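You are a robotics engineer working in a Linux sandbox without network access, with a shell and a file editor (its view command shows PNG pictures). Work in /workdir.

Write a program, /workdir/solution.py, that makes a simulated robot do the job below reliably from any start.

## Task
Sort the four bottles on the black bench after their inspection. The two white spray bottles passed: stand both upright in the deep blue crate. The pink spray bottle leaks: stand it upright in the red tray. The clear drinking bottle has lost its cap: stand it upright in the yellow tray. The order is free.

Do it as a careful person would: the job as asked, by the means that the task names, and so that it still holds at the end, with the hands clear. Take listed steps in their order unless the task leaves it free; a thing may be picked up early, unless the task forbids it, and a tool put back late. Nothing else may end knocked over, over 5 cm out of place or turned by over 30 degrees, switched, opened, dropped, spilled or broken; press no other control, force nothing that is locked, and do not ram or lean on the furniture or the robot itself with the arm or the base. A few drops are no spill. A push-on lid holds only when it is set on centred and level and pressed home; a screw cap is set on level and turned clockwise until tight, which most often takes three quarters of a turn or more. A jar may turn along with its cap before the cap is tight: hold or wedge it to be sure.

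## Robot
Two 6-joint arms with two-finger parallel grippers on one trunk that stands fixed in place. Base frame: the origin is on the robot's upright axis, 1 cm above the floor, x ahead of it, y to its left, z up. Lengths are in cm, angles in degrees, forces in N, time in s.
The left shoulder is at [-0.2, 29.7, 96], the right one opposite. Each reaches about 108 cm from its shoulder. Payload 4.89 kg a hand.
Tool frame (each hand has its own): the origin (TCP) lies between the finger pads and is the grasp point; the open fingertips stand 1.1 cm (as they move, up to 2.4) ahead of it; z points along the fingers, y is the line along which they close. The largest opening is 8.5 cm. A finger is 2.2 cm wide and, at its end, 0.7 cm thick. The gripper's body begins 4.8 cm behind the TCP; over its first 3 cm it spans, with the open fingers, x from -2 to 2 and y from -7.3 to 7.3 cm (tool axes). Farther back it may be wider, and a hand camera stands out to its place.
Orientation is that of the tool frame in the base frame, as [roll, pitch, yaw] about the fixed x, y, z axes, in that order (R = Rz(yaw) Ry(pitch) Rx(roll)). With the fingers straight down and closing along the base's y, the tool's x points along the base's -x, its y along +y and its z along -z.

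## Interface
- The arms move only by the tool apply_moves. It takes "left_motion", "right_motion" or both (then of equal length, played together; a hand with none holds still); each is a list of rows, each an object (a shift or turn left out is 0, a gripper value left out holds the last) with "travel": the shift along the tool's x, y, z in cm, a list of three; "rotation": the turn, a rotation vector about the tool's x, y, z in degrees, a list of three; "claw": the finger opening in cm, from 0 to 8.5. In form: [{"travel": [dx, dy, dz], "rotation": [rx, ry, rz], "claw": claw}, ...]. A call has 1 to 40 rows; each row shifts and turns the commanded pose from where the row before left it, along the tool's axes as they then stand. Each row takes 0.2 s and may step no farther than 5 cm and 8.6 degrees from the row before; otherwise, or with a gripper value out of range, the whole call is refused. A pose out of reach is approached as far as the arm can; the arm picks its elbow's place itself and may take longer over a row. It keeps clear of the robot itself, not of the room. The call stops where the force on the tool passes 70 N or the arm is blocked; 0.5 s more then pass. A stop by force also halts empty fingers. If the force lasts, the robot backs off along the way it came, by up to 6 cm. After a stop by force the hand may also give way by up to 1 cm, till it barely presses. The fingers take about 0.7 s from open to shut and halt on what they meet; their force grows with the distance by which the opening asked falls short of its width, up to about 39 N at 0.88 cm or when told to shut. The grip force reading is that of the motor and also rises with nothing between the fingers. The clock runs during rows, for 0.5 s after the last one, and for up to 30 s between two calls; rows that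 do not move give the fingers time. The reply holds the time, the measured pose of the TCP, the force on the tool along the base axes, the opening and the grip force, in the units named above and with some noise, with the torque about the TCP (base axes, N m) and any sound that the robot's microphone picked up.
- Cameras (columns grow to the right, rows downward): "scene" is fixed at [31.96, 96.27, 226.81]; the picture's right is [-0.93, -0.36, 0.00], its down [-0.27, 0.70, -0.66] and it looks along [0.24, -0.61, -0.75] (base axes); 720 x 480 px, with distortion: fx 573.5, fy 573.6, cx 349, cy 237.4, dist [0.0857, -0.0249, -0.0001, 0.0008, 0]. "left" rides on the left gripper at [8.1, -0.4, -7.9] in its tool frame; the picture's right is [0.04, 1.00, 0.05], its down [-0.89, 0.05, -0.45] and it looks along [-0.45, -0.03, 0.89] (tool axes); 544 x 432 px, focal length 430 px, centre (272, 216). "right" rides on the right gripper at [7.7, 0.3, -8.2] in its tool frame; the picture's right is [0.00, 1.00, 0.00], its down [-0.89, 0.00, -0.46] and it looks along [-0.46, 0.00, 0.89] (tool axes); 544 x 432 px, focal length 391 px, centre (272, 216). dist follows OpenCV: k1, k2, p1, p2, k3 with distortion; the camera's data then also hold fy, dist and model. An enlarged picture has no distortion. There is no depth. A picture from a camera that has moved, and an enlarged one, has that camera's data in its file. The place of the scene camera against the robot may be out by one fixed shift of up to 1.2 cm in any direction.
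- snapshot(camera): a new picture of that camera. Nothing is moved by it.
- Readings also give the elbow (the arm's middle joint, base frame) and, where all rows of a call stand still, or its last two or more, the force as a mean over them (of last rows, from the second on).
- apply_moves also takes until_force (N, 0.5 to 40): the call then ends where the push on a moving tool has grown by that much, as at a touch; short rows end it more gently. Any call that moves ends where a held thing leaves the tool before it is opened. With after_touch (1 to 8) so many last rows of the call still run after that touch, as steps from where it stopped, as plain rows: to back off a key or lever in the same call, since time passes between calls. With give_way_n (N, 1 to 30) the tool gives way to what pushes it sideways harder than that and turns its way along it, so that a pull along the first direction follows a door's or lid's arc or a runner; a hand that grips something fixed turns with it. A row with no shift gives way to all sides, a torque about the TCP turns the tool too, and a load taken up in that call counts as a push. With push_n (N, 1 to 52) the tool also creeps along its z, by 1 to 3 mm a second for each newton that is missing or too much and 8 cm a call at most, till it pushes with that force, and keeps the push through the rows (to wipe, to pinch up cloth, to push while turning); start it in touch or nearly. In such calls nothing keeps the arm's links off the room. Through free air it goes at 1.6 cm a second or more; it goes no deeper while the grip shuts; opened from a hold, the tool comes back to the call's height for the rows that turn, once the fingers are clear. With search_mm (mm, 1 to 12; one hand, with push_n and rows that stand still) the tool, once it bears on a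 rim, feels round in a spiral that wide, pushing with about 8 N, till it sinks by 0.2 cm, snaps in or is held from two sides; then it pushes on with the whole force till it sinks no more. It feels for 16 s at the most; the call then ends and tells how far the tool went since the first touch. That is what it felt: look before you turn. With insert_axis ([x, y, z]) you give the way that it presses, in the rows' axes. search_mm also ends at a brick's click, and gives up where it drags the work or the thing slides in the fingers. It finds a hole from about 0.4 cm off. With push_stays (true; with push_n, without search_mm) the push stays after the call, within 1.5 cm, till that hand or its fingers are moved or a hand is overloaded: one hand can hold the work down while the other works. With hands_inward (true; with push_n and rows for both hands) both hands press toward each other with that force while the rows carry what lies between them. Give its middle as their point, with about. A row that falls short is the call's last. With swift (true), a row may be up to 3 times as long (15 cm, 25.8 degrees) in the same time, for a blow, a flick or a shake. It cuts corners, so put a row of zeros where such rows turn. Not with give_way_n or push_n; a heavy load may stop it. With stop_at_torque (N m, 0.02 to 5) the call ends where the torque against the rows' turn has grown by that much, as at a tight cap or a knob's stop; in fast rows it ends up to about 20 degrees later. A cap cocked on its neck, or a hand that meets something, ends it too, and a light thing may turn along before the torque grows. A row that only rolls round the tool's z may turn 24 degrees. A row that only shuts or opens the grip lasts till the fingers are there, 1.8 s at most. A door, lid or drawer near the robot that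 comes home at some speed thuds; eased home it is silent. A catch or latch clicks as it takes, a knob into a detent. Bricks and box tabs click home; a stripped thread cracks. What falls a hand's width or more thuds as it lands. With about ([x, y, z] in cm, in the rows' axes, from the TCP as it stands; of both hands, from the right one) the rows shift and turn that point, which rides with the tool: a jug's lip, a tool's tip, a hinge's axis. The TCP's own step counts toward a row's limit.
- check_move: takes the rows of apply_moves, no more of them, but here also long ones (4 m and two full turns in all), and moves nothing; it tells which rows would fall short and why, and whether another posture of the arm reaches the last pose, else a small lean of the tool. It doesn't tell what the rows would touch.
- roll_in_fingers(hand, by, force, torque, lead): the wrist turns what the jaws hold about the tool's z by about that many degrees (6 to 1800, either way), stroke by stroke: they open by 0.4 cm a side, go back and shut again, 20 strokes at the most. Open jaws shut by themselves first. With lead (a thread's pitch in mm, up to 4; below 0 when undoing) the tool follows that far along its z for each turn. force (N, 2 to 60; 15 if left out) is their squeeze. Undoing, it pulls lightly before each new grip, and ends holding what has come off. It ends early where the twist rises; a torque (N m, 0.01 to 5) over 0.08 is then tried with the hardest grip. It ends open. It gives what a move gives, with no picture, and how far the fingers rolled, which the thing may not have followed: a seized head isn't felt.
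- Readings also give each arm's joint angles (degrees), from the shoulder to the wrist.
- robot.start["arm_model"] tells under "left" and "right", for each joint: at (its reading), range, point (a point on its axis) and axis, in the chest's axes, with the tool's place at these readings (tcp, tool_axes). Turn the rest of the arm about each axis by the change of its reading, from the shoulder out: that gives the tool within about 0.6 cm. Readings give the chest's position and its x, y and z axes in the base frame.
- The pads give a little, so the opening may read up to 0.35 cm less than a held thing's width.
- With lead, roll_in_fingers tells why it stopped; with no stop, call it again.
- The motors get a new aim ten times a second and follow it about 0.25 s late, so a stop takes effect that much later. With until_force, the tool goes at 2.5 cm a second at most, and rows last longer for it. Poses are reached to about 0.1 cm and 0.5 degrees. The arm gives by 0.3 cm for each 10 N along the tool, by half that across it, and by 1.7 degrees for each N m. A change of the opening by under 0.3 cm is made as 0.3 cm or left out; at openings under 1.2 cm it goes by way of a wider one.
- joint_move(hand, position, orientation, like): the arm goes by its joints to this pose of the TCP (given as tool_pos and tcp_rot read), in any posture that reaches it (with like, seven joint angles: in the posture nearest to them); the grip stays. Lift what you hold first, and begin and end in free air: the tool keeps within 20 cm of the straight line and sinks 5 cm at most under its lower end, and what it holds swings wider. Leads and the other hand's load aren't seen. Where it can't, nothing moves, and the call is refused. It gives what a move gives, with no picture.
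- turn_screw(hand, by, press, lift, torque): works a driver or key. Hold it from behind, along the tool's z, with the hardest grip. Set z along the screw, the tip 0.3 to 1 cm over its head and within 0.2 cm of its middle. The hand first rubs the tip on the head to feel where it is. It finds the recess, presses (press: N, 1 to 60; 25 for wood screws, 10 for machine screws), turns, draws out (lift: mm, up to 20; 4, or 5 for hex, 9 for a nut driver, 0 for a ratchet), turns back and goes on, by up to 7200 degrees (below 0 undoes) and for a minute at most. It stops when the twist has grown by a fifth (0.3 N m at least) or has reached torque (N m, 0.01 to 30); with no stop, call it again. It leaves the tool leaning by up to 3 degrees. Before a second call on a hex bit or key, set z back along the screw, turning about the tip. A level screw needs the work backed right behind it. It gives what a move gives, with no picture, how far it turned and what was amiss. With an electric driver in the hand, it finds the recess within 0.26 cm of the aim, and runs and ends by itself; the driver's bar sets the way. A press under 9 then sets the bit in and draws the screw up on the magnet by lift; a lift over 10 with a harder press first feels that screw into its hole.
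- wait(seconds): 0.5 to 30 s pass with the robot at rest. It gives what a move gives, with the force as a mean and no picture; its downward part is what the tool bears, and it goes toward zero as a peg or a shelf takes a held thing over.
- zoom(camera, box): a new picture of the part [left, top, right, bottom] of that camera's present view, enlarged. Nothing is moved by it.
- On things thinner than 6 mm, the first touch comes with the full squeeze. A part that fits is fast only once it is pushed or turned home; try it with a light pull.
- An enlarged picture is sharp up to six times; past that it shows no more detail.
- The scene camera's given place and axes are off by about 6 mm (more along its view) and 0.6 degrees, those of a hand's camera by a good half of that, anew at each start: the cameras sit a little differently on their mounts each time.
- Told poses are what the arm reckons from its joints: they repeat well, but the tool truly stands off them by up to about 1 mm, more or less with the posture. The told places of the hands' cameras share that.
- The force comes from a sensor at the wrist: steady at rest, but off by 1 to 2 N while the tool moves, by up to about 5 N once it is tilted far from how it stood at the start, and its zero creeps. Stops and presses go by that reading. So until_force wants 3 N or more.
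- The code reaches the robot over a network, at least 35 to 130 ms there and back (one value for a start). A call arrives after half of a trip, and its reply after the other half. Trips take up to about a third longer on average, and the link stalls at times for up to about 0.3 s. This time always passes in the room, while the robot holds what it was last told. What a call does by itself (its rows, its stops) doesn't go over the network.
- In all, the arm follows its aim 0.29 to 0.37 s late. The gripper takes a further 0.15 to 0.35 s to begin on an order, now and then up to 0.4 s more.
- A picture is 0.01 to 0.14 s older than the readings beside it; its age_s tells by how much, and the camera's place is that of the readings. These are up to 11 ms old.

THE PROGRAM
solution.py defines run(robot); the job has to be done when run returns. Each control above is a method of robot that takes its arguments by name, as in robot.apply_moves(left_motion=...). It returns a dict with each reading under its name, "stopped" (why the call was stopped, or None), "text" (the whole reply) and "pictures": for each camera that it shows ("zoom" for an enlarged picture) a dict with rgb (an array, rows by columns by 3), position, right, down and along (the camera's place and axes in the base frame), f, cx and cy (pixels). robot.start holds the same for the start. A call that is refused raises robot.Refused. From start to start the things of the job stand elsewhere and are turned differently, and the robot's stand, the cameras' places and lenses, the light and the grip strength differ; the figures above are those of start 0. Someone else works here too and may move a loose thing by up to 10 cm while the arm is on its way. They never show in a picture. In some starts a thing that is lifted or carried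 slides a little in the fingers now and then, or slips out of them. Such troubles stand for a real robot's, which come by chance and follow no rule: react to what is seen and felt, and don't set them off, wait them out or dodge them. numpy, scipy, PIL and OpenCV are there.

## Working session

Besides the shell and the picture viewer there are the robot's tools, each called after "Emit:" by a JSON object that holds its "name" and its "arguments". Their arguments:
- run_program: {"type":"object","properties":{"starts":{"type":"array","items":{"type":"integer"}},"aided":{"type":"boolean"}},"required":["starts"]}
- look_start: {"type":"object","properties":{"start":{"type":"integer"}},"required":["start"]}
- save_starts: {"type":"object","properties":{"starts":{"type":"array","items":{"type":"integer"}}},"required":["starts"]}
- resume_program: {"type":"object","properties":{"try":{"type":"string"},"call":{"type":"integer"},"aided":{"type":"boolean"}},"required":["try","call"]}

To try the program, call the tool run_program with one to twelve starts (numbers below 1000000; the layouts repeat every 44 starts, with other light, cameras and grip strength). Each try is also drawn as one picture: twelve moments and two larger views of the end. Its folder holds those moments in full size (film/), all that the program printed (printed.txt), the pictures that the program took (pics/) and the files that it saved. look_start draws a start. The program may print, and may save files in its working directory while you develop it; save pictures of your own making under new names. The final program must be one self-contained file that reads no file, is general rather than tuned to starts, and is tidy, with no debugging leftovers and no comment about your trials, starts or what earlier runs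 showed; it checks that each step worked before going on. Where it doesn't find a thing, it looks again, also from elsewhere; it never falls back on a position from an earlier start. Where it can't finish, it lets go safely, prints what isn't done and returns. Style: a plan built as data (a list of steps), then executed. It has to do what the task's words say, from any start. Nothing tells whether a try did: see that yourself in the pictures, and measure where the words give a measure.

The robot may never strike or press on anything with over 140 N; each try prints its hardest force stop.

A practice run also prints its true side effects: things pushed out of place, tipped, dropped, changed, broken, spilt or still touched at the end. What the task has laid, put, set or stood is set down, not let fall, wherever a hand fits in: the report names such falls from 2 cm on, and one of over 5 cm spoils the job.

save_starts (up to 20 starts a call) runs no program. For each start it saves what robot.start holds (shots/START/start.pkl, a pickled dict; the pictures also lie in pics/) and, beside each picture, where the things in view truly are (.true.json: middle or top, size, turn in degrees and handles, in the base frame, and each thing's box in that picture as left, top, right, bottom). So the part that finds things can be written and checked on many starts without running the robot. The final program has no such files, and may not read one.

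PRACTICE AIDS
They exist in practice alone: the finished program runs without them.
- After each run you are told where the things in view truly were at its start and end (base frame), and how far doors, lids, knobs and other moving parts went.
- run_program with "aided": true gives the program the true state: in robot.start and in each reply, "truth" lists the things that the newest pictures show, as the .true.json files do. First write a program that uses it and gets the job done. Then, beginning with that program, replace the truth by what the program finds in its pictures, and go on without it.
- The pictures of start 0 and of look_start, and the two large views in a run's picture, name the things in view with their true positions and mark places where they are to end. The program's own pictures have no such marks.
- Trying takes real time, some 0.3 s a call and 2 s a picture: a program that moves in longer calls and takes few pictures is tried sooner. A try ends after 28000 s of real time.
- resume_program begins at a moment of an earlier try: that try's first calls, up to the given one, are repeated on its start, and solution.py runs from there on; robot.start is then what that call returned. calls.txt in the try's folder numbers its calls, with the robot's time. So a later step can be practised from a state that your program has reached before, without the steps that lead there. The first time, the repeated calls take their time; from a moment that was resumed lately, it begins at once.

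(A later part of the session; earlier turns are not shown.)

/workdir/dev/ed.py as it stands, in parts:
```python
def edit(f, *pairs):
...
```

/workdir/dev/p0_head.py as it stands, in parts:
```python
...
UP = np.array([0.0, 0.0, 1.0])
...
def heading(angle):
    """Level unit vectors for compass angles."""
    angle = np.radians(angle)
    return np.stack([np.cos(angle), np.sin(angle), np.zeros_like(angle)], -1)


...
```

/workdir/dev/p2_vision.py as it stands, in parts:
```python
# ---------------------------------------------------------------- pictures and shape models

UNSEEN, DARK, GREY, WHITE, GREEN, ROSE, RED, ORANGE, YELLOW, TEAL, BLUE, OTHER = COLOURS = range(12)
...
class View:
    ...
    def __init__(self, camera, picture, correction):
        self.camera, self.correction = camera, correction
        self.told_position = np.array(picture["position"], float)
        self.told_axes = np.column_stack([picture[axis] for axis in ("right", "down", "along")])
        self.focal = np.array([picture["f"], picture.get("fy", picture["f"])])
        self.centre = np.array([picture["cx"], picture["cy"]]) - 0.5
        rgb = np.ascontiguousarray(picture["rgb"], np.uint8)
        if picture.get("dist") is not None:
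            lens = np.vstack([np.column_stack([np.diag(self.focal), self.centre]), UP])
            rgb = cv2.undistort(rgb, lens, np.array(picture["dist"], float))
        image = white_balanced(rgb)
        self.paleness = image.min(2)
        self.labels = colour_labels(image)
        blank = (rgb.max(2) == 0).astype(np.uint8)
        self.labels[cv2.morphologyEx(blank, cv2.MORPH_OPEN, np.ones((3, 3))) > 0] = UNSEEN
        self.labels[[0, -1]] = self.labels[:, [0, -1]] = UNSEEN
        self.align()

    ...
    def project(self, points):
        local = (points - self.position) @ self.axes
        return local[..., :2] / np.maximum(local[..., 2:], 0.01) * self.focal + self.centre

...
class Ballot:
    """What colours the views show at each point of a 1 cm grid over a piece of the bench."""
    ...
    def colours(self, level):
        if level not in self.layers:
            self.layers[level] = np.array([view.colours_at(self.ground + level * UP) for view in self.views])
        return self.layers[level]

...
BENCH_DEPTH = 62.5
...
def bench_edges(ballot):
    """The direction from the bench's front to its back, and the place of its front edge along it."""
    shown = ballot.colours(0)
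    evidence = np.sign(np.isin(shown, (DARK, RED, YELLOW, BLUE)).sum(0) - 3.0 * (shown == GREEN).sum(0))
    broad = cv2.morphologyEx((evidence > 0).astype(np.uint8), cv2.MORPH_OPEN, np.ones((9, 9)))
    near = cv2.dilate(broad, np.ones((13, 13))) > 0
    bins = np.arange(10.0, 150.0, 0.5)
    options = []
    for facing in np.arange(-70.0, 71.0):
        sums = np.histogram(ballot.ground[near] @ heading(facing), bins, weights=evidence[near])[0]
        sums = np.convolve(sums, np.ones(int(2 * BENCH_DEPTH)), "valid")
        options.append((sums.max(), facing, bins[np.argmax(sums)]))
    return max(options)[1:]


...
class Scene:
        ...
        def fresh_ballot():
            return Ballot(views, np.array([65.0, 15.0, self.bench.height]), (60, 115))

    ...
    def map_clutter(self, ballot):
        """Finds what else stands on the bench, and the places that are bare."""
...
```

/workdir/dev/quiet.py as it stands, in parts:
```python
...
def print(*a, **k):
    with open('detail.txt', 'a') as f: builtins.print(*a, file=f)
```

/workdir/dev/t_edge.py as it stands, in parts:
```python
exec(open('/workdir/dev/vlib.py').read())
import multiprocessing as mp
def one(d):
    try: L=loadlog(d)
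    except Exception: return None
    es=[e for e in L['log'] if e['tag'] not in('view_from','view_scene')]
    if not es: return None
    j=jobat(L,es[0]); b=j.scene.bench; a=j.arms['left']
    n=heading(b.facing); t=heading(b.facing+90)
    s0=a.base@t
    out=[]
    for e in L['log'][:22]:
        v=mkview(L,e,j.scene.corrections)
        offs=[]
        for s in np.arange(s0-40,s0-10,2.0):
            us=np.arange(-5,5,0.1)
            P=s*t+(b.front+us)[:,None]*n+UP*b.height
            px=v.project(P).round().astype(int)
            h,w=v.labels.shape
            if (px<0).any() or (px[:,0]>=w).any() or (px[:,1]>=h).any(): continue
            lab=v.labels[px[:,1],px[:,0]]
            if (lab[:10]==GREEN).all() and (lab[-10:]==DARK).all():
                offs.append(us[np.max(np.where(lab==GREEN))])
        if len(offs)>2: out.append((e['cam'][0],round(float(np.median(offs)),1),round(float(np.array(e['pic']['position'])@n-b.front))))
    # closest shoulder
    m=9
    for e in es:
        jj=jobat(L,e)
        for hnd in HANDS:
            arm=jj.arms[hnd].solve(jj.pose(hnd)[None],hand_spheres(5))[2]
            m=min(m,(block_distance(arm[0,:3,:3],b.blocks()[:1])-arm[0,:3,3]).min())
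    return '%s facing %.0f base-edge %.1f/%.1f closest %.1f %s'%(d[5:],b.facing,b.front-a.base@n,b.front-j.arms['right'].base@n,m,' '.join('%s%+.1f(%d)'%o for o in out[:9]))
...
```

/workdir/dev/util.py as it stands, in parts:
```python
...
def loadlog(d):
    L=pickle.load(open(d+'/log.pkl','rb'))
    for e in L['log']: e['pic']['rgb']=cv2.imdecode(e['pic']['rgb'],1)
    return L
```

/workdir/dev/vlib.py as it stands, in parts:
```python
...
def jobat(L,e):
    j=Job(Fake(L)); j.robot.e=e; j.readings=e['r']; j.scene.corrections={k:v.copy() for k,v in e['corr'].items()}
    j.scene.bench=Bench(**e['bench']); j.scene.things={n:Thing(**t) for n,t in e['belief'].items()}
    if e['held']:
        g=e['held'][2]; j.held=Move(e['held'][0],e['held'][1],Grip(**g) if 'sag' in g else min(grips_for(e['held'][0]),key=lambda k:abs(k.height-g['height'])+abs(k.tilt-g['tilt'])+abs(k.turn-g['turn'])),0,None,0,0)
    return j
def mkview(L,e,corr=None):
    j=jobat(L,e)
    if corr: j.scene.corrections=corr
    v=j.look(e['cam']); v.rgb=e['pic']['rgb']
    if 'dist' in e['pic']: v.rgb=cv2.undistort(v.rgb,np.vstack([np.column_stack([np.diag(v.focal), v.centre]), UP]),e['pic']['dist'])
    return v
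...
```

```bash
cd /workdir; cat dev/p3_plan.py
```

```text
# ---------------------------------------------------------------- planning

AZIMUTHS = np.arange(-180.0, 180.0, 15.0)
PAD_AHEAD = 0.7       # the middle of the shut pads lies this far ahead of the TCP
STAND_OFF = 10.0      # the hand comes in, and leaves, straight over this distance
LIFT = 4.5            # a bottle is carried this high over bench and rims, and higher by its sag
HOIST = 24.0          # a fallen bottle that is hoisted ends this high
LEAST_ROOM = 0.3
STOP_RISK = 0.4       # a move to the bare bench risks less than one over a rim
MAX_FAILURES = 5      # a hand and grip that has failed so often is not tried again
BEAM_WIDTH = 4

# Places in the crate, as parts of its usable half length and half width, and its ends and corners among them.
CRATE_PLACES = np.array(list(product((-1, -0.6, 0, 0.6, 1), (-1, 0, 1))))
CRATE_ZONES = [(np.sign(CRATE_PLACES) == zone).all(1) for zone in product((-1, 1), (-1, 0, 1))]


@dataclass(frozen=True)
class Grip:
    """A way to hold a bottle."""
    height: float
    turn: float           # from the nozzle's line to the hand's azimuth
    width: float
    opening: float
    sag: float            # how much lower the bottle may hang once it has slid in the fingers
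    tilt: float = 0.0
    risk: float = 0.0

    def tilted(self, tilts, risks=0.0):
        return [replace(self, tilt=float(tilt), risk=float(risk)) for tilt, risk in np.broadcast(tilts, risks)]

    def pose(self, feet, azimuths, leans=0.0):
        """The tool's poses on bottles at these feet that lean by so much toward the azimuths."""
        poses = np.zeros(np.broadcast_shapes(np.shape(feet)[:-1], np.shape(azimuths)) + (5,))
        poses[..., :3], poses[..., 3], poses[..., 4] = feet, azimuths, leans - 90.0
        poses = backed(poses, -self.height)
        poses[..., 4] = leans + self.tilt
        return backed(poses, PAD_AHEAD)

    def on(self, bottle, azimuth):
        return self.pose(bottle.foot, azimuth, bottle.lean_toward(azimuth))

    def azimuths(self, bottle):
        if bottle.fallen:
            return bearing(bottle.axes[:, 2]) + np.array([0.0, 180.0])
        return AZIMUTHS if bottle.name == CLEAR else bottle.yaw + self.turn + np.array([0.0, 180.0])

    def load(self, name):
        """Spheres in the tool frame that cover the bottle, either way round."""
        one, other = (bottle_spheres(Thing(name, np.zeros(3), upright(self.turn + half))) for half in (0.0, 180.0))
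        sagged = one[one[:, 2] < 3] - (0, 0, self.sag, 0)
        cover = np.unique(np.vstack([one, other, sagged]).round(3), axis=0)
        return in_tool(cover, self.pose(np.zeros(3), 0.0))

    def laden(self, name):
        return np.vstack([hand_spheres(self.width), self.load(name)])


# A spray bottle is safest held by its neck from the side, with collar and head above nearly level fingers.
# Where that is out of reach it is held by the flat sides of its head.
SPRAY_NECK = Grip(height=19.1, turn=90.0, width=3.1, opening=4.7, sag=3.0)
SPRAY_HEAD = Grip(height=25.0, turn=0.0, width=2.7, opening=7.0, sag=1.5)
CLEAR_NECK = Grip(height=19.8, turn=0.0, width=2.9, opening=7.0, sag=0.0)
CLEAR_BODY = Grip(height=9.0, turn=0.0, width=6.1, opening=8.5, sag=0.0)
SPRAY_GRIPS = (SPRAY_NECK.tilted((16, 23, 30, 37), (0.0, 0.3, 1.2, 4.0))
               + replace(SPRAY_NECK, height=19.5).tilted([45], 11.0) + SPRAY_HEAD.tilted((28, 42, 58, 78), 12.0))
CLEAR_GRIPS = CLEAR_NECK.tilted((20, 28, 36, 45, 55, 67, 82), (12.6, 12.3, 12.1, 12.0, 12.0, 12.2, 12.4))

# The fingertips, set on top of a bottle that lies out of the grips' reach, drag it along.
FINGERTIPS = Grip(height=2.0, turn=0.0, width=3.0, opening=3.0, sag=0.0)
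DRAG_GRIPS = FINGERTIPS.tilted((35, 45, 55, 70, 85), (0.6, 0.3, 0.1, 0.0, 0.0))
DRAG_SHIFTS = np.vstack([far * heading(AZIMUTHS) for far in (4.0, 7.0, 14.0, 22.0)])
SWING_SHIFTS = np.vstack([np.zeros(3)] + [far * heading(AZIMUTHS[::3]) for far in (7.0, 14.0, 22.0)])


def grips_for(name):
    return CLEAR_GRIPS if name == CLEAR else SPRAY_GRIPS


def grips_for_fallen(bottle):
    """The grips that close along a level line on a fallen bottle, with the hand either way round."""
    if bottle.name == CLEAR:
        grips = CLEAR_NECK.tilted((-10, 12, 22, 35, 50, 65), 0.5) + CLEAR_BODY.tilted((-30, -15, 0, 15, 22, 30))
        grips += replace(CLEAR_BODY, height=4.5).tilted((-45, -30), 0.5)
    elif abs(bottle.axes[2, 1]) > abs(bottle.axes[2, 0]):
        grips = SPRAY_NECK.tilted((-25, -10, 10, 20, 30, 42))
    else:
        grips = SPRAY_HEAD.tilted((-10, 10, 22, 35, 50, 65))
    return grips + [replace(grip, tilt=180.0 - grip.tilt) for grip in grips]


@dataclass
class Move:
    """One bottle brought by one hand to a spot in a container or on the bare bench."""
    bottle: str
    hand: str
    grip: Grip
    azimuth: float
    spot: np.ndarray
    end_azimuth: float
    cost: float
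    end_lean: float = 0.0

    def end_pose(self):
        return self.grip.pose(self.spot, self.end_azimuth, self.end_lean)

    def outcome(self, bottle):
        turn = tool_frame(self.end_pose()) @ tool_frame(self.grip.on(bottle, self.azimuth)).T
        return replace(bottle, foot=self.spot, axes=turn @ bottle.axes)

    def swing(self, bottle, count=13):
        """The tool's poses that bring a fallen bottle round, with the edge of its foot just off the ground."""
        leans = np.linspace(bottle.lean_toward(self.azimuth), self.end_lean, count)
        raised = half_thickness(bottle) * np.abs(np.sin(np.radians(leans)))[:, None] * UP
        feet = np.linspace(bottle.foot - raised[0], self.spot - raised[-1], count) + raised + 0.8 * UP
        return self.grip.pose(feet, self.azimuth + np.linspace(0, wrap(self.end_azimuth - self.azimuth), count), leans)


def top_of(bottle):
    """The point on top of a lying bottle over the middle of its body."""
    return bottle.to_base(7.0 * UP) + half_thickness(bottle) * UP


def half_thickness(bottle):
    """How high the axis of a fallen bottle lies over the ground when it lies flat."""
    return bottle.size[np.argmax(np.abs(bottle.axes[2, :2]))] / 2


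@dataclass
class Planner:
    """Chooses hands, grips, spots and their order for one state of the bench."""
    arms: dict
    rests: dict
    bench: Bench
    things: dict
    berths: list          # boxes round the places where things have strayed
    failures: list        # moves that did not work out

    def space(self, hand, tool_spheres, without=None, other_pose=None, bench_top=True):
        other = other_hand(hand)
        blocks = FIXED_BLOCKS + self.bench.blocks()[0 if bench_top else 1:] + self.berths
        other_arm = self.arms[other].spheres(self.rests[other] if other_pose is None else other_pose, hand_spheres(8.5))
        return Space(self.arms[hand], blocks + blocks_without(self.things, without), other_arm, tool_spheres)

    def carrying_space(self, hand, name, grip, other_pose=None):
        """The space for a hand that holds a bottle, which is carried low."""
        return replace(self.space(hand, grip.laden(name), name, other_pose), wanted=3.3 + grip.sag / 4, climb=0.3)

    def rise_at(self, foot, grip):
        """How far a bottle is raised to get clear of this place."""
        container = container_at(self.things, foot)
        return LIFT + grip.sag + (self.things[container].size[2] - CONTAINER_FLOOR if container else 0.0)

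    def spots_in(self, container):
        """Places for a bottle in a container."""
        thing = self.things[container]
        places = CRATE_PLACES * (thing.size[:2] / 2 - (9.0, 8.5)) if container == CRATE else [(0, 0), (-2, 0), (2, 0)]
        return np.array([thing.foot + thing.axes @ (x, y, CONTAINER_FLOOR) for x, y in places])

    def bare_spots(self):
        """The places on the bare bench that lie most handy for both arms."""
        spots = [spot for spot in self.bench.bare if not container_at(self.things, spot, -6.0)
                 and all(norm(spot - move.spot) > 1.0 for move in self.failures)]
        spots.sort(key=lambda spot: sum((norm(spot - arm.base) - 65.0) ** 2 for arm in self.arms.values()))
        return np.array(spots[:45]).reshape(-1, 3)

    def strain_at(self, hand, name, grip, feet, azimuths):
        """How awkward it is to take or leave the bottle, by foot and azimuth; infinite if impossible."""
        if not len(feet):
            return np.zeros((0, len(azimuths)))
        arm, rise = self.arms[hand], self.rise_at(feet[0], grip)
        empty = self.space(hand, hand_spheres(grip.opening), name)
        laden = self.space(hand, grip.laden(name), name, bench_top=False)
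        poses = arm.facing(grip.pose(feet[:, None], azimuths))
        sideways = np.abs(poses[..., 3] - bearing(poses[..., :3] - arm.base))
        room = np.where(sideways < 130, 9.0, -1.0)
        for space, up, back in ((laden, 0, 0), (laden, rise, 0), (laden, rise / 2, 0),
                                (empty, 0, STAND_OFF), (empty, 0, STAND_OFF / 2), (empty, 0, 0)):
            good = room > LEAST_ROOM
            room[good] = np.minimum(room[good], space.clearance(backed(shifted(poses[good], UP * up), back)))
        return tightness(room) + 0.4 * (sideways / 90.0) ** 2

    def strains(self, name, feet, wanted):
        """The strain at these feet by hand, grip, foot and azimuth, for the wanted pairs of hand and grip."""
        result = np.full(wanted.shape + (len(feet), len(AZIMUTHS)), np.inf)
        for side, style in np.argwhere(wanted):
            result[side, style] = self.strain_at(HANDS[side], name, grips_for(name)[style], feet, AZIMUTHS)
        return result

    def risks(self, name):
        """What speaks against each hand and grip for this bottle."""
        return np.array([[self.risk(name, hand, grip) for grip in grips_for(name)] for hand in HANDS])

    def risk(self, name, hand, grip):
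        failed = sum((move.bottle, move.hand, move.grip) == (name, hand, grip) for move in self.failures)
        return 2.5 + grip.risk + 0.5 * failed ** 3 if failed < MAX_FAILURES else np.inf

    def home_costs(self, name):
        """The cost of leaving the bottle in its container, by hand, grip, spot and azimuth."""
        risks = self.risks(name)
        return self.strains(name, self.spots_in(GOALS[name]), np.isfinite(risks)) + risks[..., None, None]

    def pickups(self, name):
        """For each hand and grip, the least strain of taking the bottle where it stands, and its azimuth."""
        bottle = self.things[name]
        best = [[min(zip(self.strain_at(hand, name, grip, bottle.foot[None], grip.azimuths(bottle))[0],
                         grip.azimuths(bottle))) for grip in grips_for(name)] for hand in HANDS]
        return np.moveaxis(np.array(best), 2, 0)

    def hover(self, hand, grip, foot, azimuth):
        return self.arms[hand].facing(shifted(grip.pose(foot, azimuth), UP * self.rise_at(foot, grip)))

    def has_way(self, move):
        start = self.hover(move.hand, move.grip, self.things[move.bottle].foot, move.azimuth)
        goal = self.hover(move.hand, move.grip, move.spot, move.end_azimuth)
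        return self.carrying_space(move.hand, move.bottle, move.grip).path(start, goal) is not None

    def put_away(self, move, pose):
        """Where on the bare bench to leave a bottle that is held at this pose, or None."""
        spots = self.bare_spots()
        costs = self.strain_at(move.hand, move.bottle, move.grip, spots, AZIMUTHS)
        costs += 0.03 * norm(spots - pose[:3])[:, None]
        if not np.isfinite(costs).any():
            return None
        spot, turn = np.unravel_index(np.argmin(costs), costs.shape)
        return replace(move, spot=spots[spot], end_azimuth=AZIMUTHS[turn])

    def after(self, moves):
        things = dict(self.things)
        for move in moves:
            things[move.bottle] = move.outcome(things[move.bottle])
        return replace(self, things=things)

    def routes(self, name, zones):
        """For each zone, the moves that bring a bottle there: one, or two with a change of hand or grip between."""
        pickups, risks = self.pickups(name), self.risks(name)
        giving = pickups[0] + STOP_RISK * risks
        if not np.isfinite(giving).any():
            return []
        spots, bare, everywhere = self.spots_in(GOALS[name]), self.bare_spots(), self.home_costs(name)
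        homes = [np.where(zone[:, None], everywhere, np.inf) for zone in zones] or [everywhere]
        wanted = np.any([best_few(giving)] + [best_few(home.min((2, 3))) for home in homes], 0)
        routes, stops = [], None
        for home in homes:
            options = [[best_move(name, pickups, spots, home)]]
            if giving.min() + home.min() + 0.5 < (pickups[0] + home.min((2, 3))).min():
                stops = self.strains(name, bare, wanted) if stops is None else stops
                first = best_move(name, pickups, bare, stops + STOP_RISK * risks[..., None, None],
                                  self.onward(name, stops + home.min((2, 3), keepdims=True)))
                if first:
                    options.append([first, best_move(name, self.after([first]).pickups(name), spots, home)])
            routes += sorted(filter(all, options), key=total_cost)[:1]
        return routes

    @staticmethod
    def onward(name, costs):
        """From the costs of taking a bottle on from a stop: the least that follows each way of leaving it there."""
        if name == CLEAR:
            return costs.min((0, 1, 3), keepdims=True)
        turns = [int(grip.turn / 15.0) for grip in SPRAY_GRIPS]
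        by_yaw = np.min([np.roll(cost, -turn - half, -1) for cost, turn in zip(costs.min(0), turns)
                         for half in (0, len(AZIMUTHS) // 2)], 0)
        return np.array([np.roll(by_yaw, turn, -1) for turn in turns])

    def swings(self, name, standing, rise=0.0):
        """The moves, cheapest first, that bring a fallen bottle upright at this height, or else lay it more handily."""
        bottle, moves = self.things[name], []
        spots = np.array([*bottle.foot[:2], self.bench.height]) + SWING_SHIFTS
        spots = [spot + UP * (CONTAINER_FLOOR * bool(container_at(self.things, spot))
                              + (rise if standing else half_thickness(bottle)))
                 for spot in spots[self.bench.holds(spots, 5.0)]]
        for hand, grip in product(HANDS, grips_for_fallen(bottle) if spots else []):
            for azimuth in grip.azimuths(bottle):
                taking = self.risk(name, hand, grip) + self.access(hand, name, grip, grip.on(bottle, azimuth))
                if np.isinf(taking) or not wrist_clears(bottle, grip.on(bottle, azimuth)):
                    continue
                lean = 0.0 if standing else 90.0 * np.sign(bottle.lean_toward(azimuth))
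                options = [Move(name, hand, grip, azimuth, spot, azimuth + turn,
                                taking + abs(turn) / 90.0 + norm(spot - bottle.foot) / 14.0, lean)
                           for spot in spots for turn in np.arange(-150.0, 151.0, 30.0)]
                leaving = self.access(hand, name, grip, np.array([move.end_pose() for move in options]))
                moves += [replace(move, cost=move.cost + cost + self.unhandy(move.outcome(bottle)))
                          for move, cost in zip(options, leaving) if np.isfinite(cost)]
        return filter(self.swing_is_free, sorted(moves, key=lambda move: move.cost)[:1500])

    def access(self, hand, name, grip, poses):
        """How tight it is for the open hand to get to these poses on the bottle and away."""
        space = self.space(hand, hand_spheres(grip.opening), name)
        return tightness(np.min([space.clearance(backed(poses, back)) for back in (0, STAND_OFF / 2, STAND_OFF)], 0))

    def unhandy(self, bottle):
        """How far a lying bottle is from pointing away from an arm, at the middle of its reach."""
        if not bottle.fallen:
            return 0.0
        offsets = [bottle.foot - arm.base for arm in self.arms.values()]
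        return min(abs(norm(offset) - 50.0) / 5.0 + abs(wrap(bearing(bottle.axes[:, 2]) - bearing(offset))) / 45.0
                   for offset in offsets)

    def swing_is_free(self, move):
        """Whether the hand stays clear all the way, and the bottle gets no nearer to what it touches."""
        bottle = self.things[move.bottle]
        way, hand = move.swing(bottle, 25), hand_spheres(move.grip.width)
        load = np.vstack([hand, in_tool(bottle_spheres(bottle), move.grip.on(bottle, move.azimuth))])
        room = self.space(move.hand, load, move.bottle, bench_top=False).clearance(way)
        return never_nearer(room) and self.space(move.hand, hand, move.bottle).clearance(way).min() > LEAST_ROOM

    def righting(self, name):
        """The next move toward standing a fallen bottle up, or None.

        If that cannot be done where it lies, it is first laid more handily or hoisted into the air.
        """
        def hoists(planner):
            return (move for move in islice(planner.swings(name, True, HOIST), 12)
                    if planner.put_away(move, move.end_pose()))

        in_crate = container_at(self.things, self.things[name].foot) == CRATE
        layings = (move for move in islice(self.swings(name, False), 12)
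                   if any(self.after([move]).swings(name, True)) or in_crate and any(hoists(self.after([move]))))
        return next(chain(self.swings(name, True), hoists(self) if in_crate else (), layings, hoists(self)), None)

    def drags(self, name):
        """For each place that a lying bottle can be dragged to, the easiest move that does so."""
        bottle = self.things[name]
        spheres, parts = bottle_spheres(bottle), np.linspace(0.0, 1.0, 12)[:, None, None]
        obstacles = self.space(HANDS[0], spheres, name, bench_top=False).blocks
        azimuths = FINGERTIPS.azimuths(bottle) if name == CLEAR else AZIMUTHS
        for shift in DRAG_SHIFTS:
            room = (block_distance(spheres[:, :3] + parts * shift, obstacles) - spheres[:, 3]).min(1)
            if not (never_nearer(room) and self.bench.holds(top_of(bottle) + shift, 9.0)):
                continue
            way = top_of(bottle) + np.vstack([parts * shift, parts[[0, -1]] * shift + LIFT * UP])
            options = []
            for hand, grip in product(HANDS, DRAG_GRIPS):
                room = self.space(hand, hand_spheres(grip.opening), name).clearance(grip.pose(way, azimuths)).min(0)
                costs = tightness(room) + self.risk(name, hand, grip)
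                options += [Move(name, hand, grip, azimuth, bottle.foot + shift, azimuth, cost)
                            for azimuth, cost in zip(azimuths, costs)
                            if np.isfinite(cost) and wrist_clears(bottle, grip.pose(top_of(bottle), azimuth))]
            yield from sorted(options, key=lambda move: move.cost)[:1]

    def dragging(self, name):
        """The move that drags a lying bottle to where it can be stood up, or at least toward there, or None."""
        def dragged(move):
            return replace(self.things[name], foot=move.spot)

        moves = sorted(self.drags(name), key=lambda move: self.unhandy(dragged(move)) + move.cost / 3)
        for move in moves[:6]:
            if replace(self, things={**self.things, name: dragged(move)}).righting(name):
                return move
        return next((move for move in moves if self.unhandy(dragged(move)) < self.unhandy(self.things[name]) - 1), None)

    def sorting(self, names):
        """Moves for as many of these bottles as can be reached. One in the crate makes room if it has to."""
        moves = self.order(names)
        in_crate = [name for name in GOALS if GOALS[name] == CRATE and name not in names
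                    and name in self.things and not self.things[name].fallen]
        if in_crate and any(GOALS[name] == CRATE for name in set(names) - bottles_of(moves)):
            moves = max(moves, self.order(names + in_crate), key=lambda option: len(bottles_of(option) & set(names)))
        for index, move in enumerate(moves):
            if not self.after(moves[:index]).has_way(move):
                return replace(self, failures=self.failures + [move] * MAX_FAILURES).sorting(names)
        return moves

    def order(self, names):
        """A beam search for the order of the bottles, and for a place in the crate that leaves room for the next."""
        def alone(planner, name, left):
            return replace(planner, things={key: thing for key, thing in planner.things.items()
                                            if key == name or key not in left})

        def outlook(moves):
            left = set(names) - bottles_of(moves)
            return total_cost(moves) + sum(
                max(least[name], min(alone(self.after(moves), name, left).home_costs(name).min(), 99.0))
                if any(GOALS[move.bottle] == GOALS[name] for move in moves) else least[name] for name in left)

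        least = {name: min(map(total_cost, alone(self, name, names).routes(name, [])), default=99.0) for name in names}
        beam = [[]]
        for _ in names:
            options = {}
            for moves in beam:
                left = [name for name in names if name not in bottles_of(moves)]
                for name in left:
                    shared = sum(GOALS[other] == GOALS[name] for other in left) > 1
                    for route in self.after(moves).routes(name, CRATE_ZONES * shared):
                        state = frozenset({move.bottle: tuple(move.spot) for move in moves + route}.items())
                        options[state] = min(moves + route, options.get(state, moves + route), key=total_cost)
            if not options:
                break
            beam = sorted(options.values(), key=outlook)[:BEAM_WIDTH]
        return beam[0]


def best_move(name, pickups, spots, costs, ahead=0.0):
    """The cheapest move to one of the spots, counting the costs that lie ahead of it, or None."""
    strains, azimuths = pickups
    costs = costs + strains[..., None, None]
    if not np.isfinite(costs + ahead).any():
        return None
    side, style, spot, turn = best = np.unravel_index(np.argmin(costs + ahead), costs.shape)
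    return Move(name, HANDS[side], grips_for(name)[style], azimuths[side, style], spots[spot], AZIMUTHS[turn],
                costs[best])


def best_few(costs):
    """Marks the three cheapest grips of each hand."""
    return np.isfinite(costs) & (costs <= np.sort(costs)[:, 2:3])


def tightness(room):
    return np.where(room > LEAST_ROOM, 6.0 * np.clip(1.0 - room / 3.5, 0, 1) ** 2 + 0.3 * (1.0 - room / 9.0), np.inf)


def never_nearer(room):
    """Whether a bottle that has this room along its way gets no nearer to what it touches, and ends free."""
    return room[-1] > 1.0 and np.all(room > np.minimum(np.maximum.accumulate(room) - 0.3, LEAST_ROOM))


def wrist_clears(bottle, pose):
    return sphere_gap(hand_spheres(0.0)[:WRIST_SPHERES], in_tool(bottle_spheres(bottle), pose)) > -0.3


def bottles_of(moves):
    return {move.bottle for move in moves}


def total_cost(moves):
    return sum(move.cost for move in moves)
```

```bash
cd /workdir; cat > /tmp/c.py <<'E'
exec(open('/workdir/dev/vlib.py').read())
ims=[]
for d in sys.argv[1:]:
    L=loadlog(d)
    es=[e for e in L['log'] if e['tag'] not in('view_from','view_scene')]
    for e in L['log']: e['held']=None
    j=jobat(L,es[0]); b=j.scene.bench; a=j.arms['left']
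    n=heading(b.facing); t=heading(b.facing+90); s0=a.base@t
    res={}
    for e in L['log']:
        if e['cam']!='scene': continue
        v=mkview(L,e,j.scene.corrections)
        for ds in (-45,-35,-25,-15,15,25):
            us=np.arange(-6,5,0.1)
            P=(s0+ds)*t+(b.front+us)[:,None]*n+UP*b.height
            px=v.project(P).round().astype(int); h,w=v.labels.shape
            if (px<0).any() or (px[:,0]>=w).any() or (px[:,1]>=h).any(): continue
            lab=v.labels[px[:,1],px[:,0]]
            if (lab[:10]==GREEN).all() and (lab[-10:]==DARK).all(): res.setdefault(ds,[]).append(us[np.max(np.where(lab==GREEN))])
    print(d,b.facing,'D %.1f'%(b.front-a.base@n),'cam %.0f'%(np.array(L['start']['pictures']['scene']['position'])@n-b.front),{k:round(float(np.median(x)),1) for k,x in sorted(res.items())})
    views=[mkview(L,e,j.scene.corrections) for e in L['log'][:22] if e['tag'] in('view_from','view_scene')]
    B=Ballot(views,np.array([65.0,15.0,b.height]),(60,115))
    shown=B.colours(0)
    ev=np.sign(np.isin(shown,(DARK,RED,YELLOW,BLUE)).sum(0)-3.0*(shown==GREEN).sum(0))
    im=np.repeat(((ev+1)*100).astype(np.uint8)[...,None],3,2)
    u=B.ground@n-b.front
    im[(np.abs(u)<0.35)|(np.abs(u-BENCH_DEPTH)<0.35),2]=255
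    ims.append(cv2.resize(im,None,fx=2.7,fy=2.7,interpolation=cv2.INTER_NEAREST))
print(ims[0].shape)
cv2.imwrite('/tmp/v.png',np.vstack([np.hstack(ims[:2]),np.hstack(ims[2:4])]) if ims[0].shape[1]>ims[0].shape[0] else np.hstack(ims[:4]))
E
python3 /tmp/c.py runs/029_start101 runs/019_start57 runs/022_start95 runs/028_start7 runs/019_start51 runs/011_start13; sed -n 478,530p dev/p2_vision.py; grep -n "class Ballot" -A22 dev/p2_vision.py
```

```text
runs/029_start101 47.0 D 18.7 cam 28 {-45: -2.8, 25: -3.0}
runs/019_start57 48.0 D 17.3 cam 22 {-45: 0.5, -35: 0.3, 15: -0.4, 25: -0.5}
runs/022_start95 46.0 D 19.1 cam 28 {-45: -1.2, -35: -1.3}
runs/028_start7 46.0 D 18.6 cam -8 {-45: -0.7, -35: -1.0, -25: -1.2, -15: -1.5}
runs/019_start51 46.0 D 18.1 cam 21 {-25: -0.7, -15: -1.0}
runs/011_start13 48.0 D 17.3 cam 34 {-45: 0.3, 25: -0.9}
(327, 624, 3)
            self.false_alarms[name] += 1

    def survey(self, views):
        """Finds bench, things and clutter anew from views all over, and corrects the cameras by them."""
        def fresh_ballot():
            return Ballot(views, np.array([65.0, 15.0, self.bench.height]), (60, 115))

        self.things, self.strayed = {}, {}
        self.bench.facing, self.bench.front = bench_edges(fresh_ballot())
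        for names, height_spread in ((CONTAINERS + (PINK,), 1.0), (SIZES, 0.3)):
            ballot = fresh_ballot()
            for name in names:
                if name not in self.things:
                    self.locate(name, ballot, height_spread)
            before = [self.seated(thing) for thing in self.things.values()]
            after = adjust(before, views, {}, ROUGH_FIT, 2.0, calibrate=True)
            self.bench.height += after[0].foot[2] - before[0].foot[2] if after else 0.0
            self.things = {thing.name: thing for thing in after}
            self.things = {name: thing for name, thing in self.things.items()
                           if likeness(thing, views, self.things) > CONVINCING}
        self.map_clutter(fresh_ballot())

    def map_clutter(self, ballot):
        """Finds what else stands on the bench, and the places that are bare."""
        foreign = [foreign_map(view, self.things.values()) for view in ballot.views]
        votes = np.array([[image[view.pixel_index(ballot.ground + level * UP)]
                           for image, view in zip(foreign, ballot.views)] for level in (0, 3, 6, 9)])
        seen_bare = ((votes[0] < 0) & np.isin(ballot.colours(0), (DARK, GREY))).any(0)
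        standing = ((votes > 0).sum(1) > 3 * (votes < 0).sum(1))[1:].all(0) & self.bench.holds(ballot.ground)
        for thing in self.things.values():
            distance = block_distance(ballot.ground, [block(thing.foot, thing.yaw, thing.size / 2)])
            standing &= distance > 3.0
            seen_bare |= (distance < 2.0) & (thing.name in GOALS)
        standing = cv2.morphologyEx(standing.astype(np.uint8), cv2.MORPH_OPEN, disc(1))
        bare = cv2.morphologyEx(seen_bare.astype(np.uint8), cv2.MORPH_CLOSE, disc(1)) * (1 - standing)
        bare = cv2.erode(bare * self.bench.holds(ballot.ground), disc(7)) > 0
        self.bench.bare = ballot.ground[::5, ::5][bare[::5, ::5]]
        self.bench.clutter = []
        while standing.any():
            density = cv2.filter2D(standing.astype(np.float32), -1, disc(3)) * standing
            middle = ballot.ground[np.unravel_index(np.argmax(density), density.shape)]
            self.bench.clutter.append(block(middle, 0, (3.8, 3.8, CLUTTER_HEIGHT), 3.8))
            standing[norm(ballot.ground - middle) < 5] = 0

    def refit(self, name, views):
        """Measures a thing anew near where it is thought to be; false if the views do not show it there."""
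        fit = adjust([self.seated(self.things[name])], views, self.things, FINE_FIT, 0.2)[0]
        if likeness(fit, views, self.things, REFUTED) < CONVINCING:
            return False
        self.things[name] = fit
        return True

    def has_moved(self, name, views):
305:class Ballot:
306-    """What colours the views show at each point of a 1 cm grid over a piece of the bench."""
307-
308-    def __init__(self, views, middle, half):
309-        self.views = views
310-        xs, ys = (np.arange(-size, size + 1.0) for size in half)
311-        self.ground = (middle + np.stack(np.meshgrid(xs, ys, [0.0], indexing="ij"), -1))[:, :, 0]
312-        self.layers = {}
313-
314-    def colours(self, level):
315-        if level not in self.layers:
316-            self.layers[level] = np.array([view.colours_at(self.ground + level * UP) for view in self.views])
317-        return self.layers[level]
318-
319-    def evidence(self, colours, level):
320-        if (colours, level) not in self.layers:
321-            shown = self.colours(level)
322-            mean = colour_votes(colours)[shown].sum(0) / ((shown != UNSEEN).sum(0) + 1.0)
323-            self.layers[colours, level] = np.pad(mean.astype(np.float32), 30)
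324-        return self.layers[colours, level]
325-
326-    def candidates(self, postures, allowed, count):
327-        """The allowed places, and the postures there, that the colours speak for most."""
```

View /tmp/v.png

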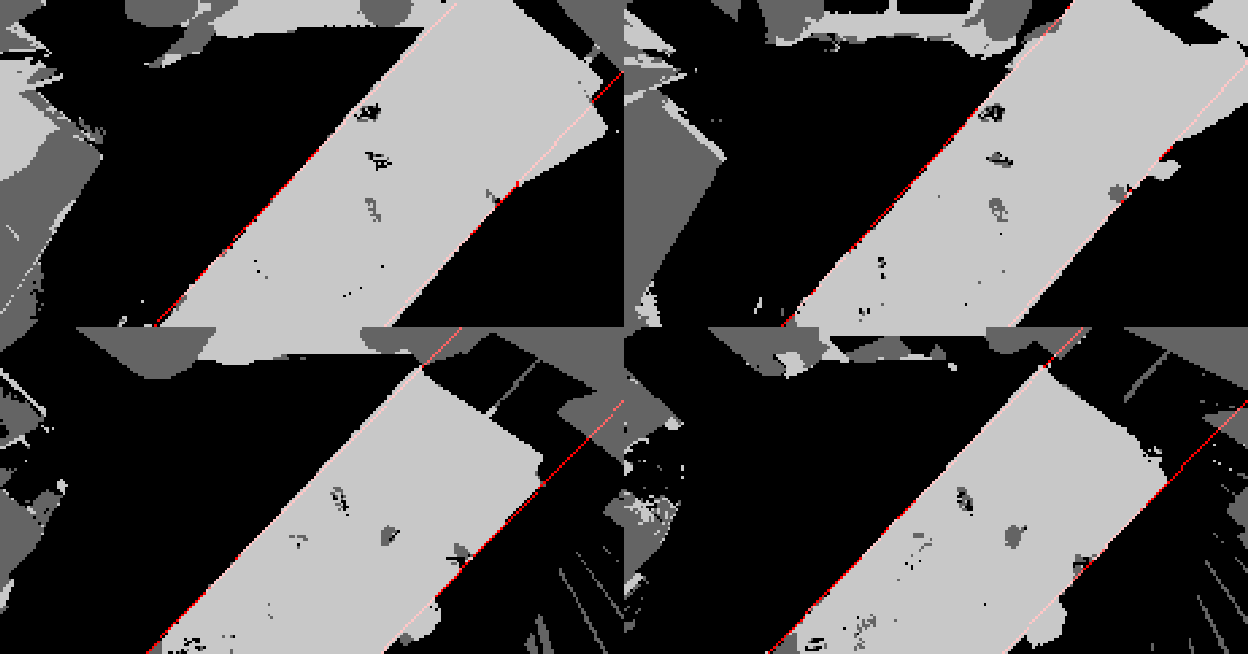

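```bash
cd /workdir; mkdir -p dev/v4; cp dev/p?_*.py dev/v4/; cat > /tmp/e.py <<'E'
exec(open('/workdir/dev/ed.py').read())
edit('p2_vision.py' if False else '/workdir/dev/p2_vision.py',
'''    shown = ballot.colours(0)
    evidence = np.sign(''','''    def best_band(facings, where):
        bins, options = np.arange(10.0, 150.0, 0.5), []
        for facing in facings:
            sums = np.histogram(ballot.ground[where] @ heading(facing), bins, weights=evidence[where])[0]
            sums = np.convolve(sums, np.ones(int(2 * BENCH_DEPTH)), "valid")
            options.append((sums.max(), facing, bins[np.argmax(sums)]))
        return max(options)[1:]

    shown = ballot.colours(0)
    evidence = np.sign(''',
'''    near = cv2.dilate(broad, np.ones((13, 13))) > 0
    bins = np.arange(10.0, 150.0, 0.5)
    options = []
    for facing in np.arange(-70.0, 71.0):
        sums = np.histogram(ballot.ground[near] @ heading(facing), bins, weights=evidence[near])[0]
        sums = np.convolve(sums, np.ones(int(2 * BENCH_DEPTH)), "valid")
        options.append((sums.max(), facing, bins[np.argmax(sums)]))
    return max(options)[1:]
''','''    facing, front = best_band(np.arange(-70.0, 71.0), cv2.dilate(broad, np.ones((13, 13))) > 0)
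    along_front = np.abs(ballot.ground @ heading(facing) - front) < 7.0
    return best_band(facing + np.linspace(-3.0, 3.0, 25), along_front)
''',
'''        self.map_clutter(fresh_ballot())
''','''        ballot = fresh_ballot()
        self.bench.facing, self.bench.front = bench_edges(ballot)
        self.map_clutter(ballot)
''')
E
cat dev/ed.py; python3 /tmp/e.py; cat > dev/t_edge.py <<'E'
exec(open('/workdir/dev/vlib.py').read())
import multiprocessing as mp
def one(d):
    L=loadlog(d)
    es=[e for e in L['log'] if e['tag'] not in('view_from','view_scene')]
    for e in L['log']: e['held']=None
    j=jobat(L,es[0]); b=j.scene.bench; a=j.arms['left']
    old=(b.facing,b.front-a.base@heading(b.facing))
    views=[mkview(L,e,j.scene.corrections) for e in L['log'][:22] if e['tag'] in('view_from','view_scene')]
    B=Ballot(views,np.array([65.0,15.0,b.height]),(60,115))
    b.facing,b.front=bench_edges(B)
    n=heading(b.facing); t=heading(b.facing+90); s0=a.base@t
    res={}
    for e in [e for e in L['log'] if e['cam']=='scene'][::2]:
        v=mkview(L,e,j.scene.corrections)
        for ds in (-90,-60,-40,-20,0,20):
            us=np.arange(-6,5,0.1)
            P=(s0+ds)*t+(b.front+us)[:,None]*n+UP*b.height
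            px=v.project(P).round().astype(int); h,w=v.labels.shape
            if (px<0).any() or (px[:,0]>=w).any() or (px[:,1]>=h).any(): continue
            lab=v.labels[px[:,1],px[:,0]]
            if (lab[:10]==GREEN).all() and (lab[-10:]==DARK).all(): res.setdefault(ds,[]).append(us[np.max(np.where(lab==GREEN))])
    shown=B.colours(0)
    ev=np.sign(np.isin(shown,(DARK,RED,YELLOW,BLUE)).sum(0)-3.0*(shown==GREEN).sum(0))
    u=B.ground@n-b.front; w=(u>55)&(u<72)
    cs=np.cumsum(np.histogram(u[w],np.arange(55,72,.5),weights=ev[w])[0])
    return '%s old %.1f D %.1f new %.2f D %.1f depth %.1f %s'%(d[5:],*old,b.facing,b.front-a.base@n,55.5+.5*np.argmax(cs),{k:round(float(np.median(x)),1) for k,x in sorted(res.items())})
with mp.Pool(2) as p:
    for r in p.imap(one,sys.argv[1:]): print(r)
E
python3 dev/t_edge.py runs/019_start57 runs/022_start95 runs/028_start7 runs/019_start51 runs/011_start13 runs/029_* runs/025_*
```

```text
def edit(f, *pairs):
    s = open('/workdir/dev/' + f).read()
    for a, b in zip(pairs[::2], pairs[1::2]):
        if isinstance(a, tuple):
            assert s.count(a[0]) == 1, (s.count(a[0]), a[0])
            i = s.index(a[0]); k = s.index(a[1], i) if a[1] else len(s)
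            s = s[:i] + b + s[k:]
        else:
            assert s.count(a) == 1, (s.count(a), a)
            s = s.replace(a, b)
    open('/workdir/dev/' + f, 'w').write(s)
019_start57 old 48.0 D 17.3 new 48.00 D 17.8 depth 63.5 {-90: 0.5, -40: -0.0, 0: -2.7, 20: -1.2}
022_start95 old 46.0 D 19.1 new 47.00 D 17.2 depth 63.5 {-40: 0.1}
028_start7 old 46.0 D 18.6 new 47.00 D 17.2 depth 63.5 {-60: -0.1, -40: -0.0, -20: -0.3}
019_start51 old 46.0 D 18.1 new 47.00 D 17.2 depth 63.5 {-20: -0.3}
011_start13 old 48.0 D 17.3 new 48.00 D 18.3 depth 63.0 {-90: -0.1, -60: -0.5, -40: -0.8, 0: -1.3, 20: -1.9}
029_start101 old 47.0 D 18.7 new 48.00 D 17.8 depth 63.5 {-60: -0.4, -40: -0.3, 20: -1.5}
029_start106 old -3.0 D 35.2 new -3.00 D 35.7 depth 63.0 {-90: -0.6, -60: -0.6, 20: -0.6}
029_start107 old 0.0 D 32.5 new 1.00 D 32.8 depth 62.5 {-90: 0.2, -60: -0.2}
029_start108 old 1.0 D 35.3 new 1.00 D 35.8 depth 62.5 {-90: -0.5, -60: -0.8, -20: -0.8}
029_start109 old 1.0 D 34.8 new 1.00 D 35.8 depth 62.5 {}
029_start110 old 5.0 D 32.9 new 4.00 D 33.6 depth 62.5 {-90: -0.5, -60: -0.7, -20: -1.3}
029_start111 old 3.0 D 33.8 new 3.00 D 34.3 depth 63.0 {-40: -0.2, -20: -0.2}
029_start112 old 5.0 D 29.4 new 5.00 D 29.4 depth 62.5 {-90: -0.5, -40: -0.7}
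029_start113 old -4.0 D 34.9 new -4.00 D 35.4 depth 62.5 {-90: -0.8, -60: -0.4, -40: -0.2}
029_start114 old -3.0 D 36.2 new -3.00 D 36.7 depth 62.5 {-60: -0.4, -40: -0.3, -20: -0.1, 0: -0.5, 20: -0.2}
029_start115 old -2.0 D 37.9 new -2.00 D 38.4 depth 62.5 {-90: -0.5, -60: -0.4, -20: 0.1}
029_start116 old 1.0 D 30.8 new 1.00 D 30.8 depth 63.5 {-40: -0.8}
025_start105 old -5.0 D 39.2 new -4.00 D 38.4 depth 63.0 {-20: -0.4}
025_start65 old 2.0 D 34.0 new 1.00 D 35.3 depth 63.0 {-90: -3.0, -60: 0.2}
025_start68 old 5.0 D 28.4 new 5.00 D 28.9 depth 63.0 {}
025_start89 old -1.0 D 33.7 new -1.00 D 32.7 depth 63.0 {-60: -0.4, -40: -0.1}
025_start91 old -7.0 D 39.2 new -7.00 D 39.7 depth 63.0 {-40: -0.5, -20: -0.3}
025_start97 old 1.0 D 32.2 new 1.00 D 32.2 depth 63.0 {-90: -0.1, -60: -0.3, -40: -0.5, -20: -0.8, 0: -1.1}
025_start98 old -4.0 D 35.4 new -4.00 D 35.9 depth 63.0 {-60: -0.8, -40: -0.7, -20: -0.7, 20: -0.8}
025_start99 old -4.0 D 36.9 new -4.00 D 37.4 depth 62.5 {-60: -0.9, -20: -0.6, 0: -0.6}Traceback (most recent call last):
  File "/tmp/e.py", line 2, in <module>
    edit('p2_vision.py' if False else '/workdir/dev/p2_vision.py',
    ~~~~^^^^^^^^^^^^^^^^^^^^^^^^^^^^^^^^^^^^^^^^^^^^^^^^^^^^^^^^^^
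    '''    shown = ballot.colours(0)
    ^^^^^^^^^^^^^^^^^^^^^^^^^^^^^^^^
    ...<25 lines>...
            self.map_clutter(ballot)
            ^^^^^^^^^^^^^^^^^^^^^^^^
    ''')
    ^^^^
  File "<string>", line 2, in edit
FileNotFoundError: [Errno 2] No such file or directory: '/workdir/dev//workdir/dev/p2_vision.py'
```

```bash
cd /workdir; sed -i "s#'p2_vision.py' if False else '/workdir/dev/p2_vision.py'#'p2_vision.py'#" /tmp/e.py; python3 /tmp/e.py; python3 dev/t_edge.py runs/019_start57 runs/022_start95 runs/028_start7 runs/019_start51 runs/011_start13 runs/029_* runs/025_*
```

```text
019_start57 old 48.0 D 17.3 new 48.50 D 17.1 depth 63.5 {-90: 0.4, -40: 0.4, 0: -2.1, 20: -0.3}
022_start95 old 46.0 D 19.1 new 47.00 D 17.2 depth 63.5 {-40: 0.1}
028_start7 old 46.0 D 18.6 new 47.00 D 17.2 depth 63.5 {-60: -0.1, -40: -0.0, -20: -0.3}
019_start51 old 46.0 D 18.1 new 46.75 D 17.3 depth 63.5 {-20: -0.3}
011_start13 old 48.0 D 17.3 new 48.75 D 17.0 depth 63.5 {-90: -0.0, -60: -0.0, -40: -0.0}
029_start101 old 47.0 D 18.7 new 48.25 D 17.2 depth 63.5 {-60: -0.0, -40: 0.1, 20: -0.8}
029_start106 old -3.0 D 35.2 new -5.50 D 39.1 depth 60.0 {-90: 0.1, -60: -1.3, 20: -4.8}
029_start107 old 0.0 D 32.5 new -1.50 D 36.6 depth 59.5 {-90: 0.2, -60: -1.1}
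029_start108 old 1.0 D 35.3 new -1.25 D 39.9 depth 59.0 {-90: -1.1, -60: -2.4}
029_start109 old 1.0 D 34.8 new -1.75 D 39.3 depth 60.0 {}
029_start110 old 5.0 D 32.9 new 1.25 D 37.6 depth 62.0 {-90: -0.3, -60: -2.0}
029_start111 old 3.0 D 33.8 new 0.25 D 38.3 depth 61.5 {-40: -2.2, -20: -3.3}
029_start112 old 5.0 D 29.4 new 2.00 D 34.5 depth 61.0 {-90: -0.8, -40: -3.7, -20: -4.7}
029_start113 old -4.0 D 34.9 new -6.75 D 39.5 depth 61.0 {-90: -0.4, -60: -1.7, -40: -2.2}
029_start114 old -3.0 D 36.2 new -3.50 D 36.6 depth 63.0 {-60: 0.1, -40: 0.4, -20: 0.1, 0: -0.3, 20: -0.4}
029_start115 old -2.0 D 37.9 new -4.75 D 42.0 depth 62.0 {-90: 0.2, -60: -0.9, -20: -2.5}
029_start116 old 1.0 D 30.8 new -2.00 D 33.5 depth 62.5 {-40: -1.4, -20: -2.3}
025_start105 old -5.0 D 39.2 new -6.75 D 42.0 depth 62.5 {-20: -2.7}
025_start65 old 2.0 D 34.0 new -1.50 D 38.6 depth 60.5 {-90: -2.3, -60: -0.5}
025_start68 old 5.0 D 28.4 new 2.00 D 34.5 depth 60.0 {-20: -4.6}
025_start89 old -1.0 D 33.7 new -3.75 D 36.3 depth 62.0 {-60: -1.0, -40: -1.8}
025_start91 old -7.0 D 39.2 new -9.75 D 43.7 depth 61.0 {-40: -2.3, -20: -3.3}
025_start97 old 1.0 D 32.2 new -1.75 D 36.3 depth 61.0 {-90: 0.3, -60: -1.5, -40: -2.6, -20: -3.9, 0: -5.0}
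025_start98 old -4.0 D 35.4 new -4.25 D 35.6 depth 63.5 {-60: -0.2, -40: -0.2, -20: -0.3, 20: -0.6}
025_start99 old -4.0 D 36.9 new -7.00 D 41.2 depth 61.0 {-60: -1.3, 0: -4.3}
```

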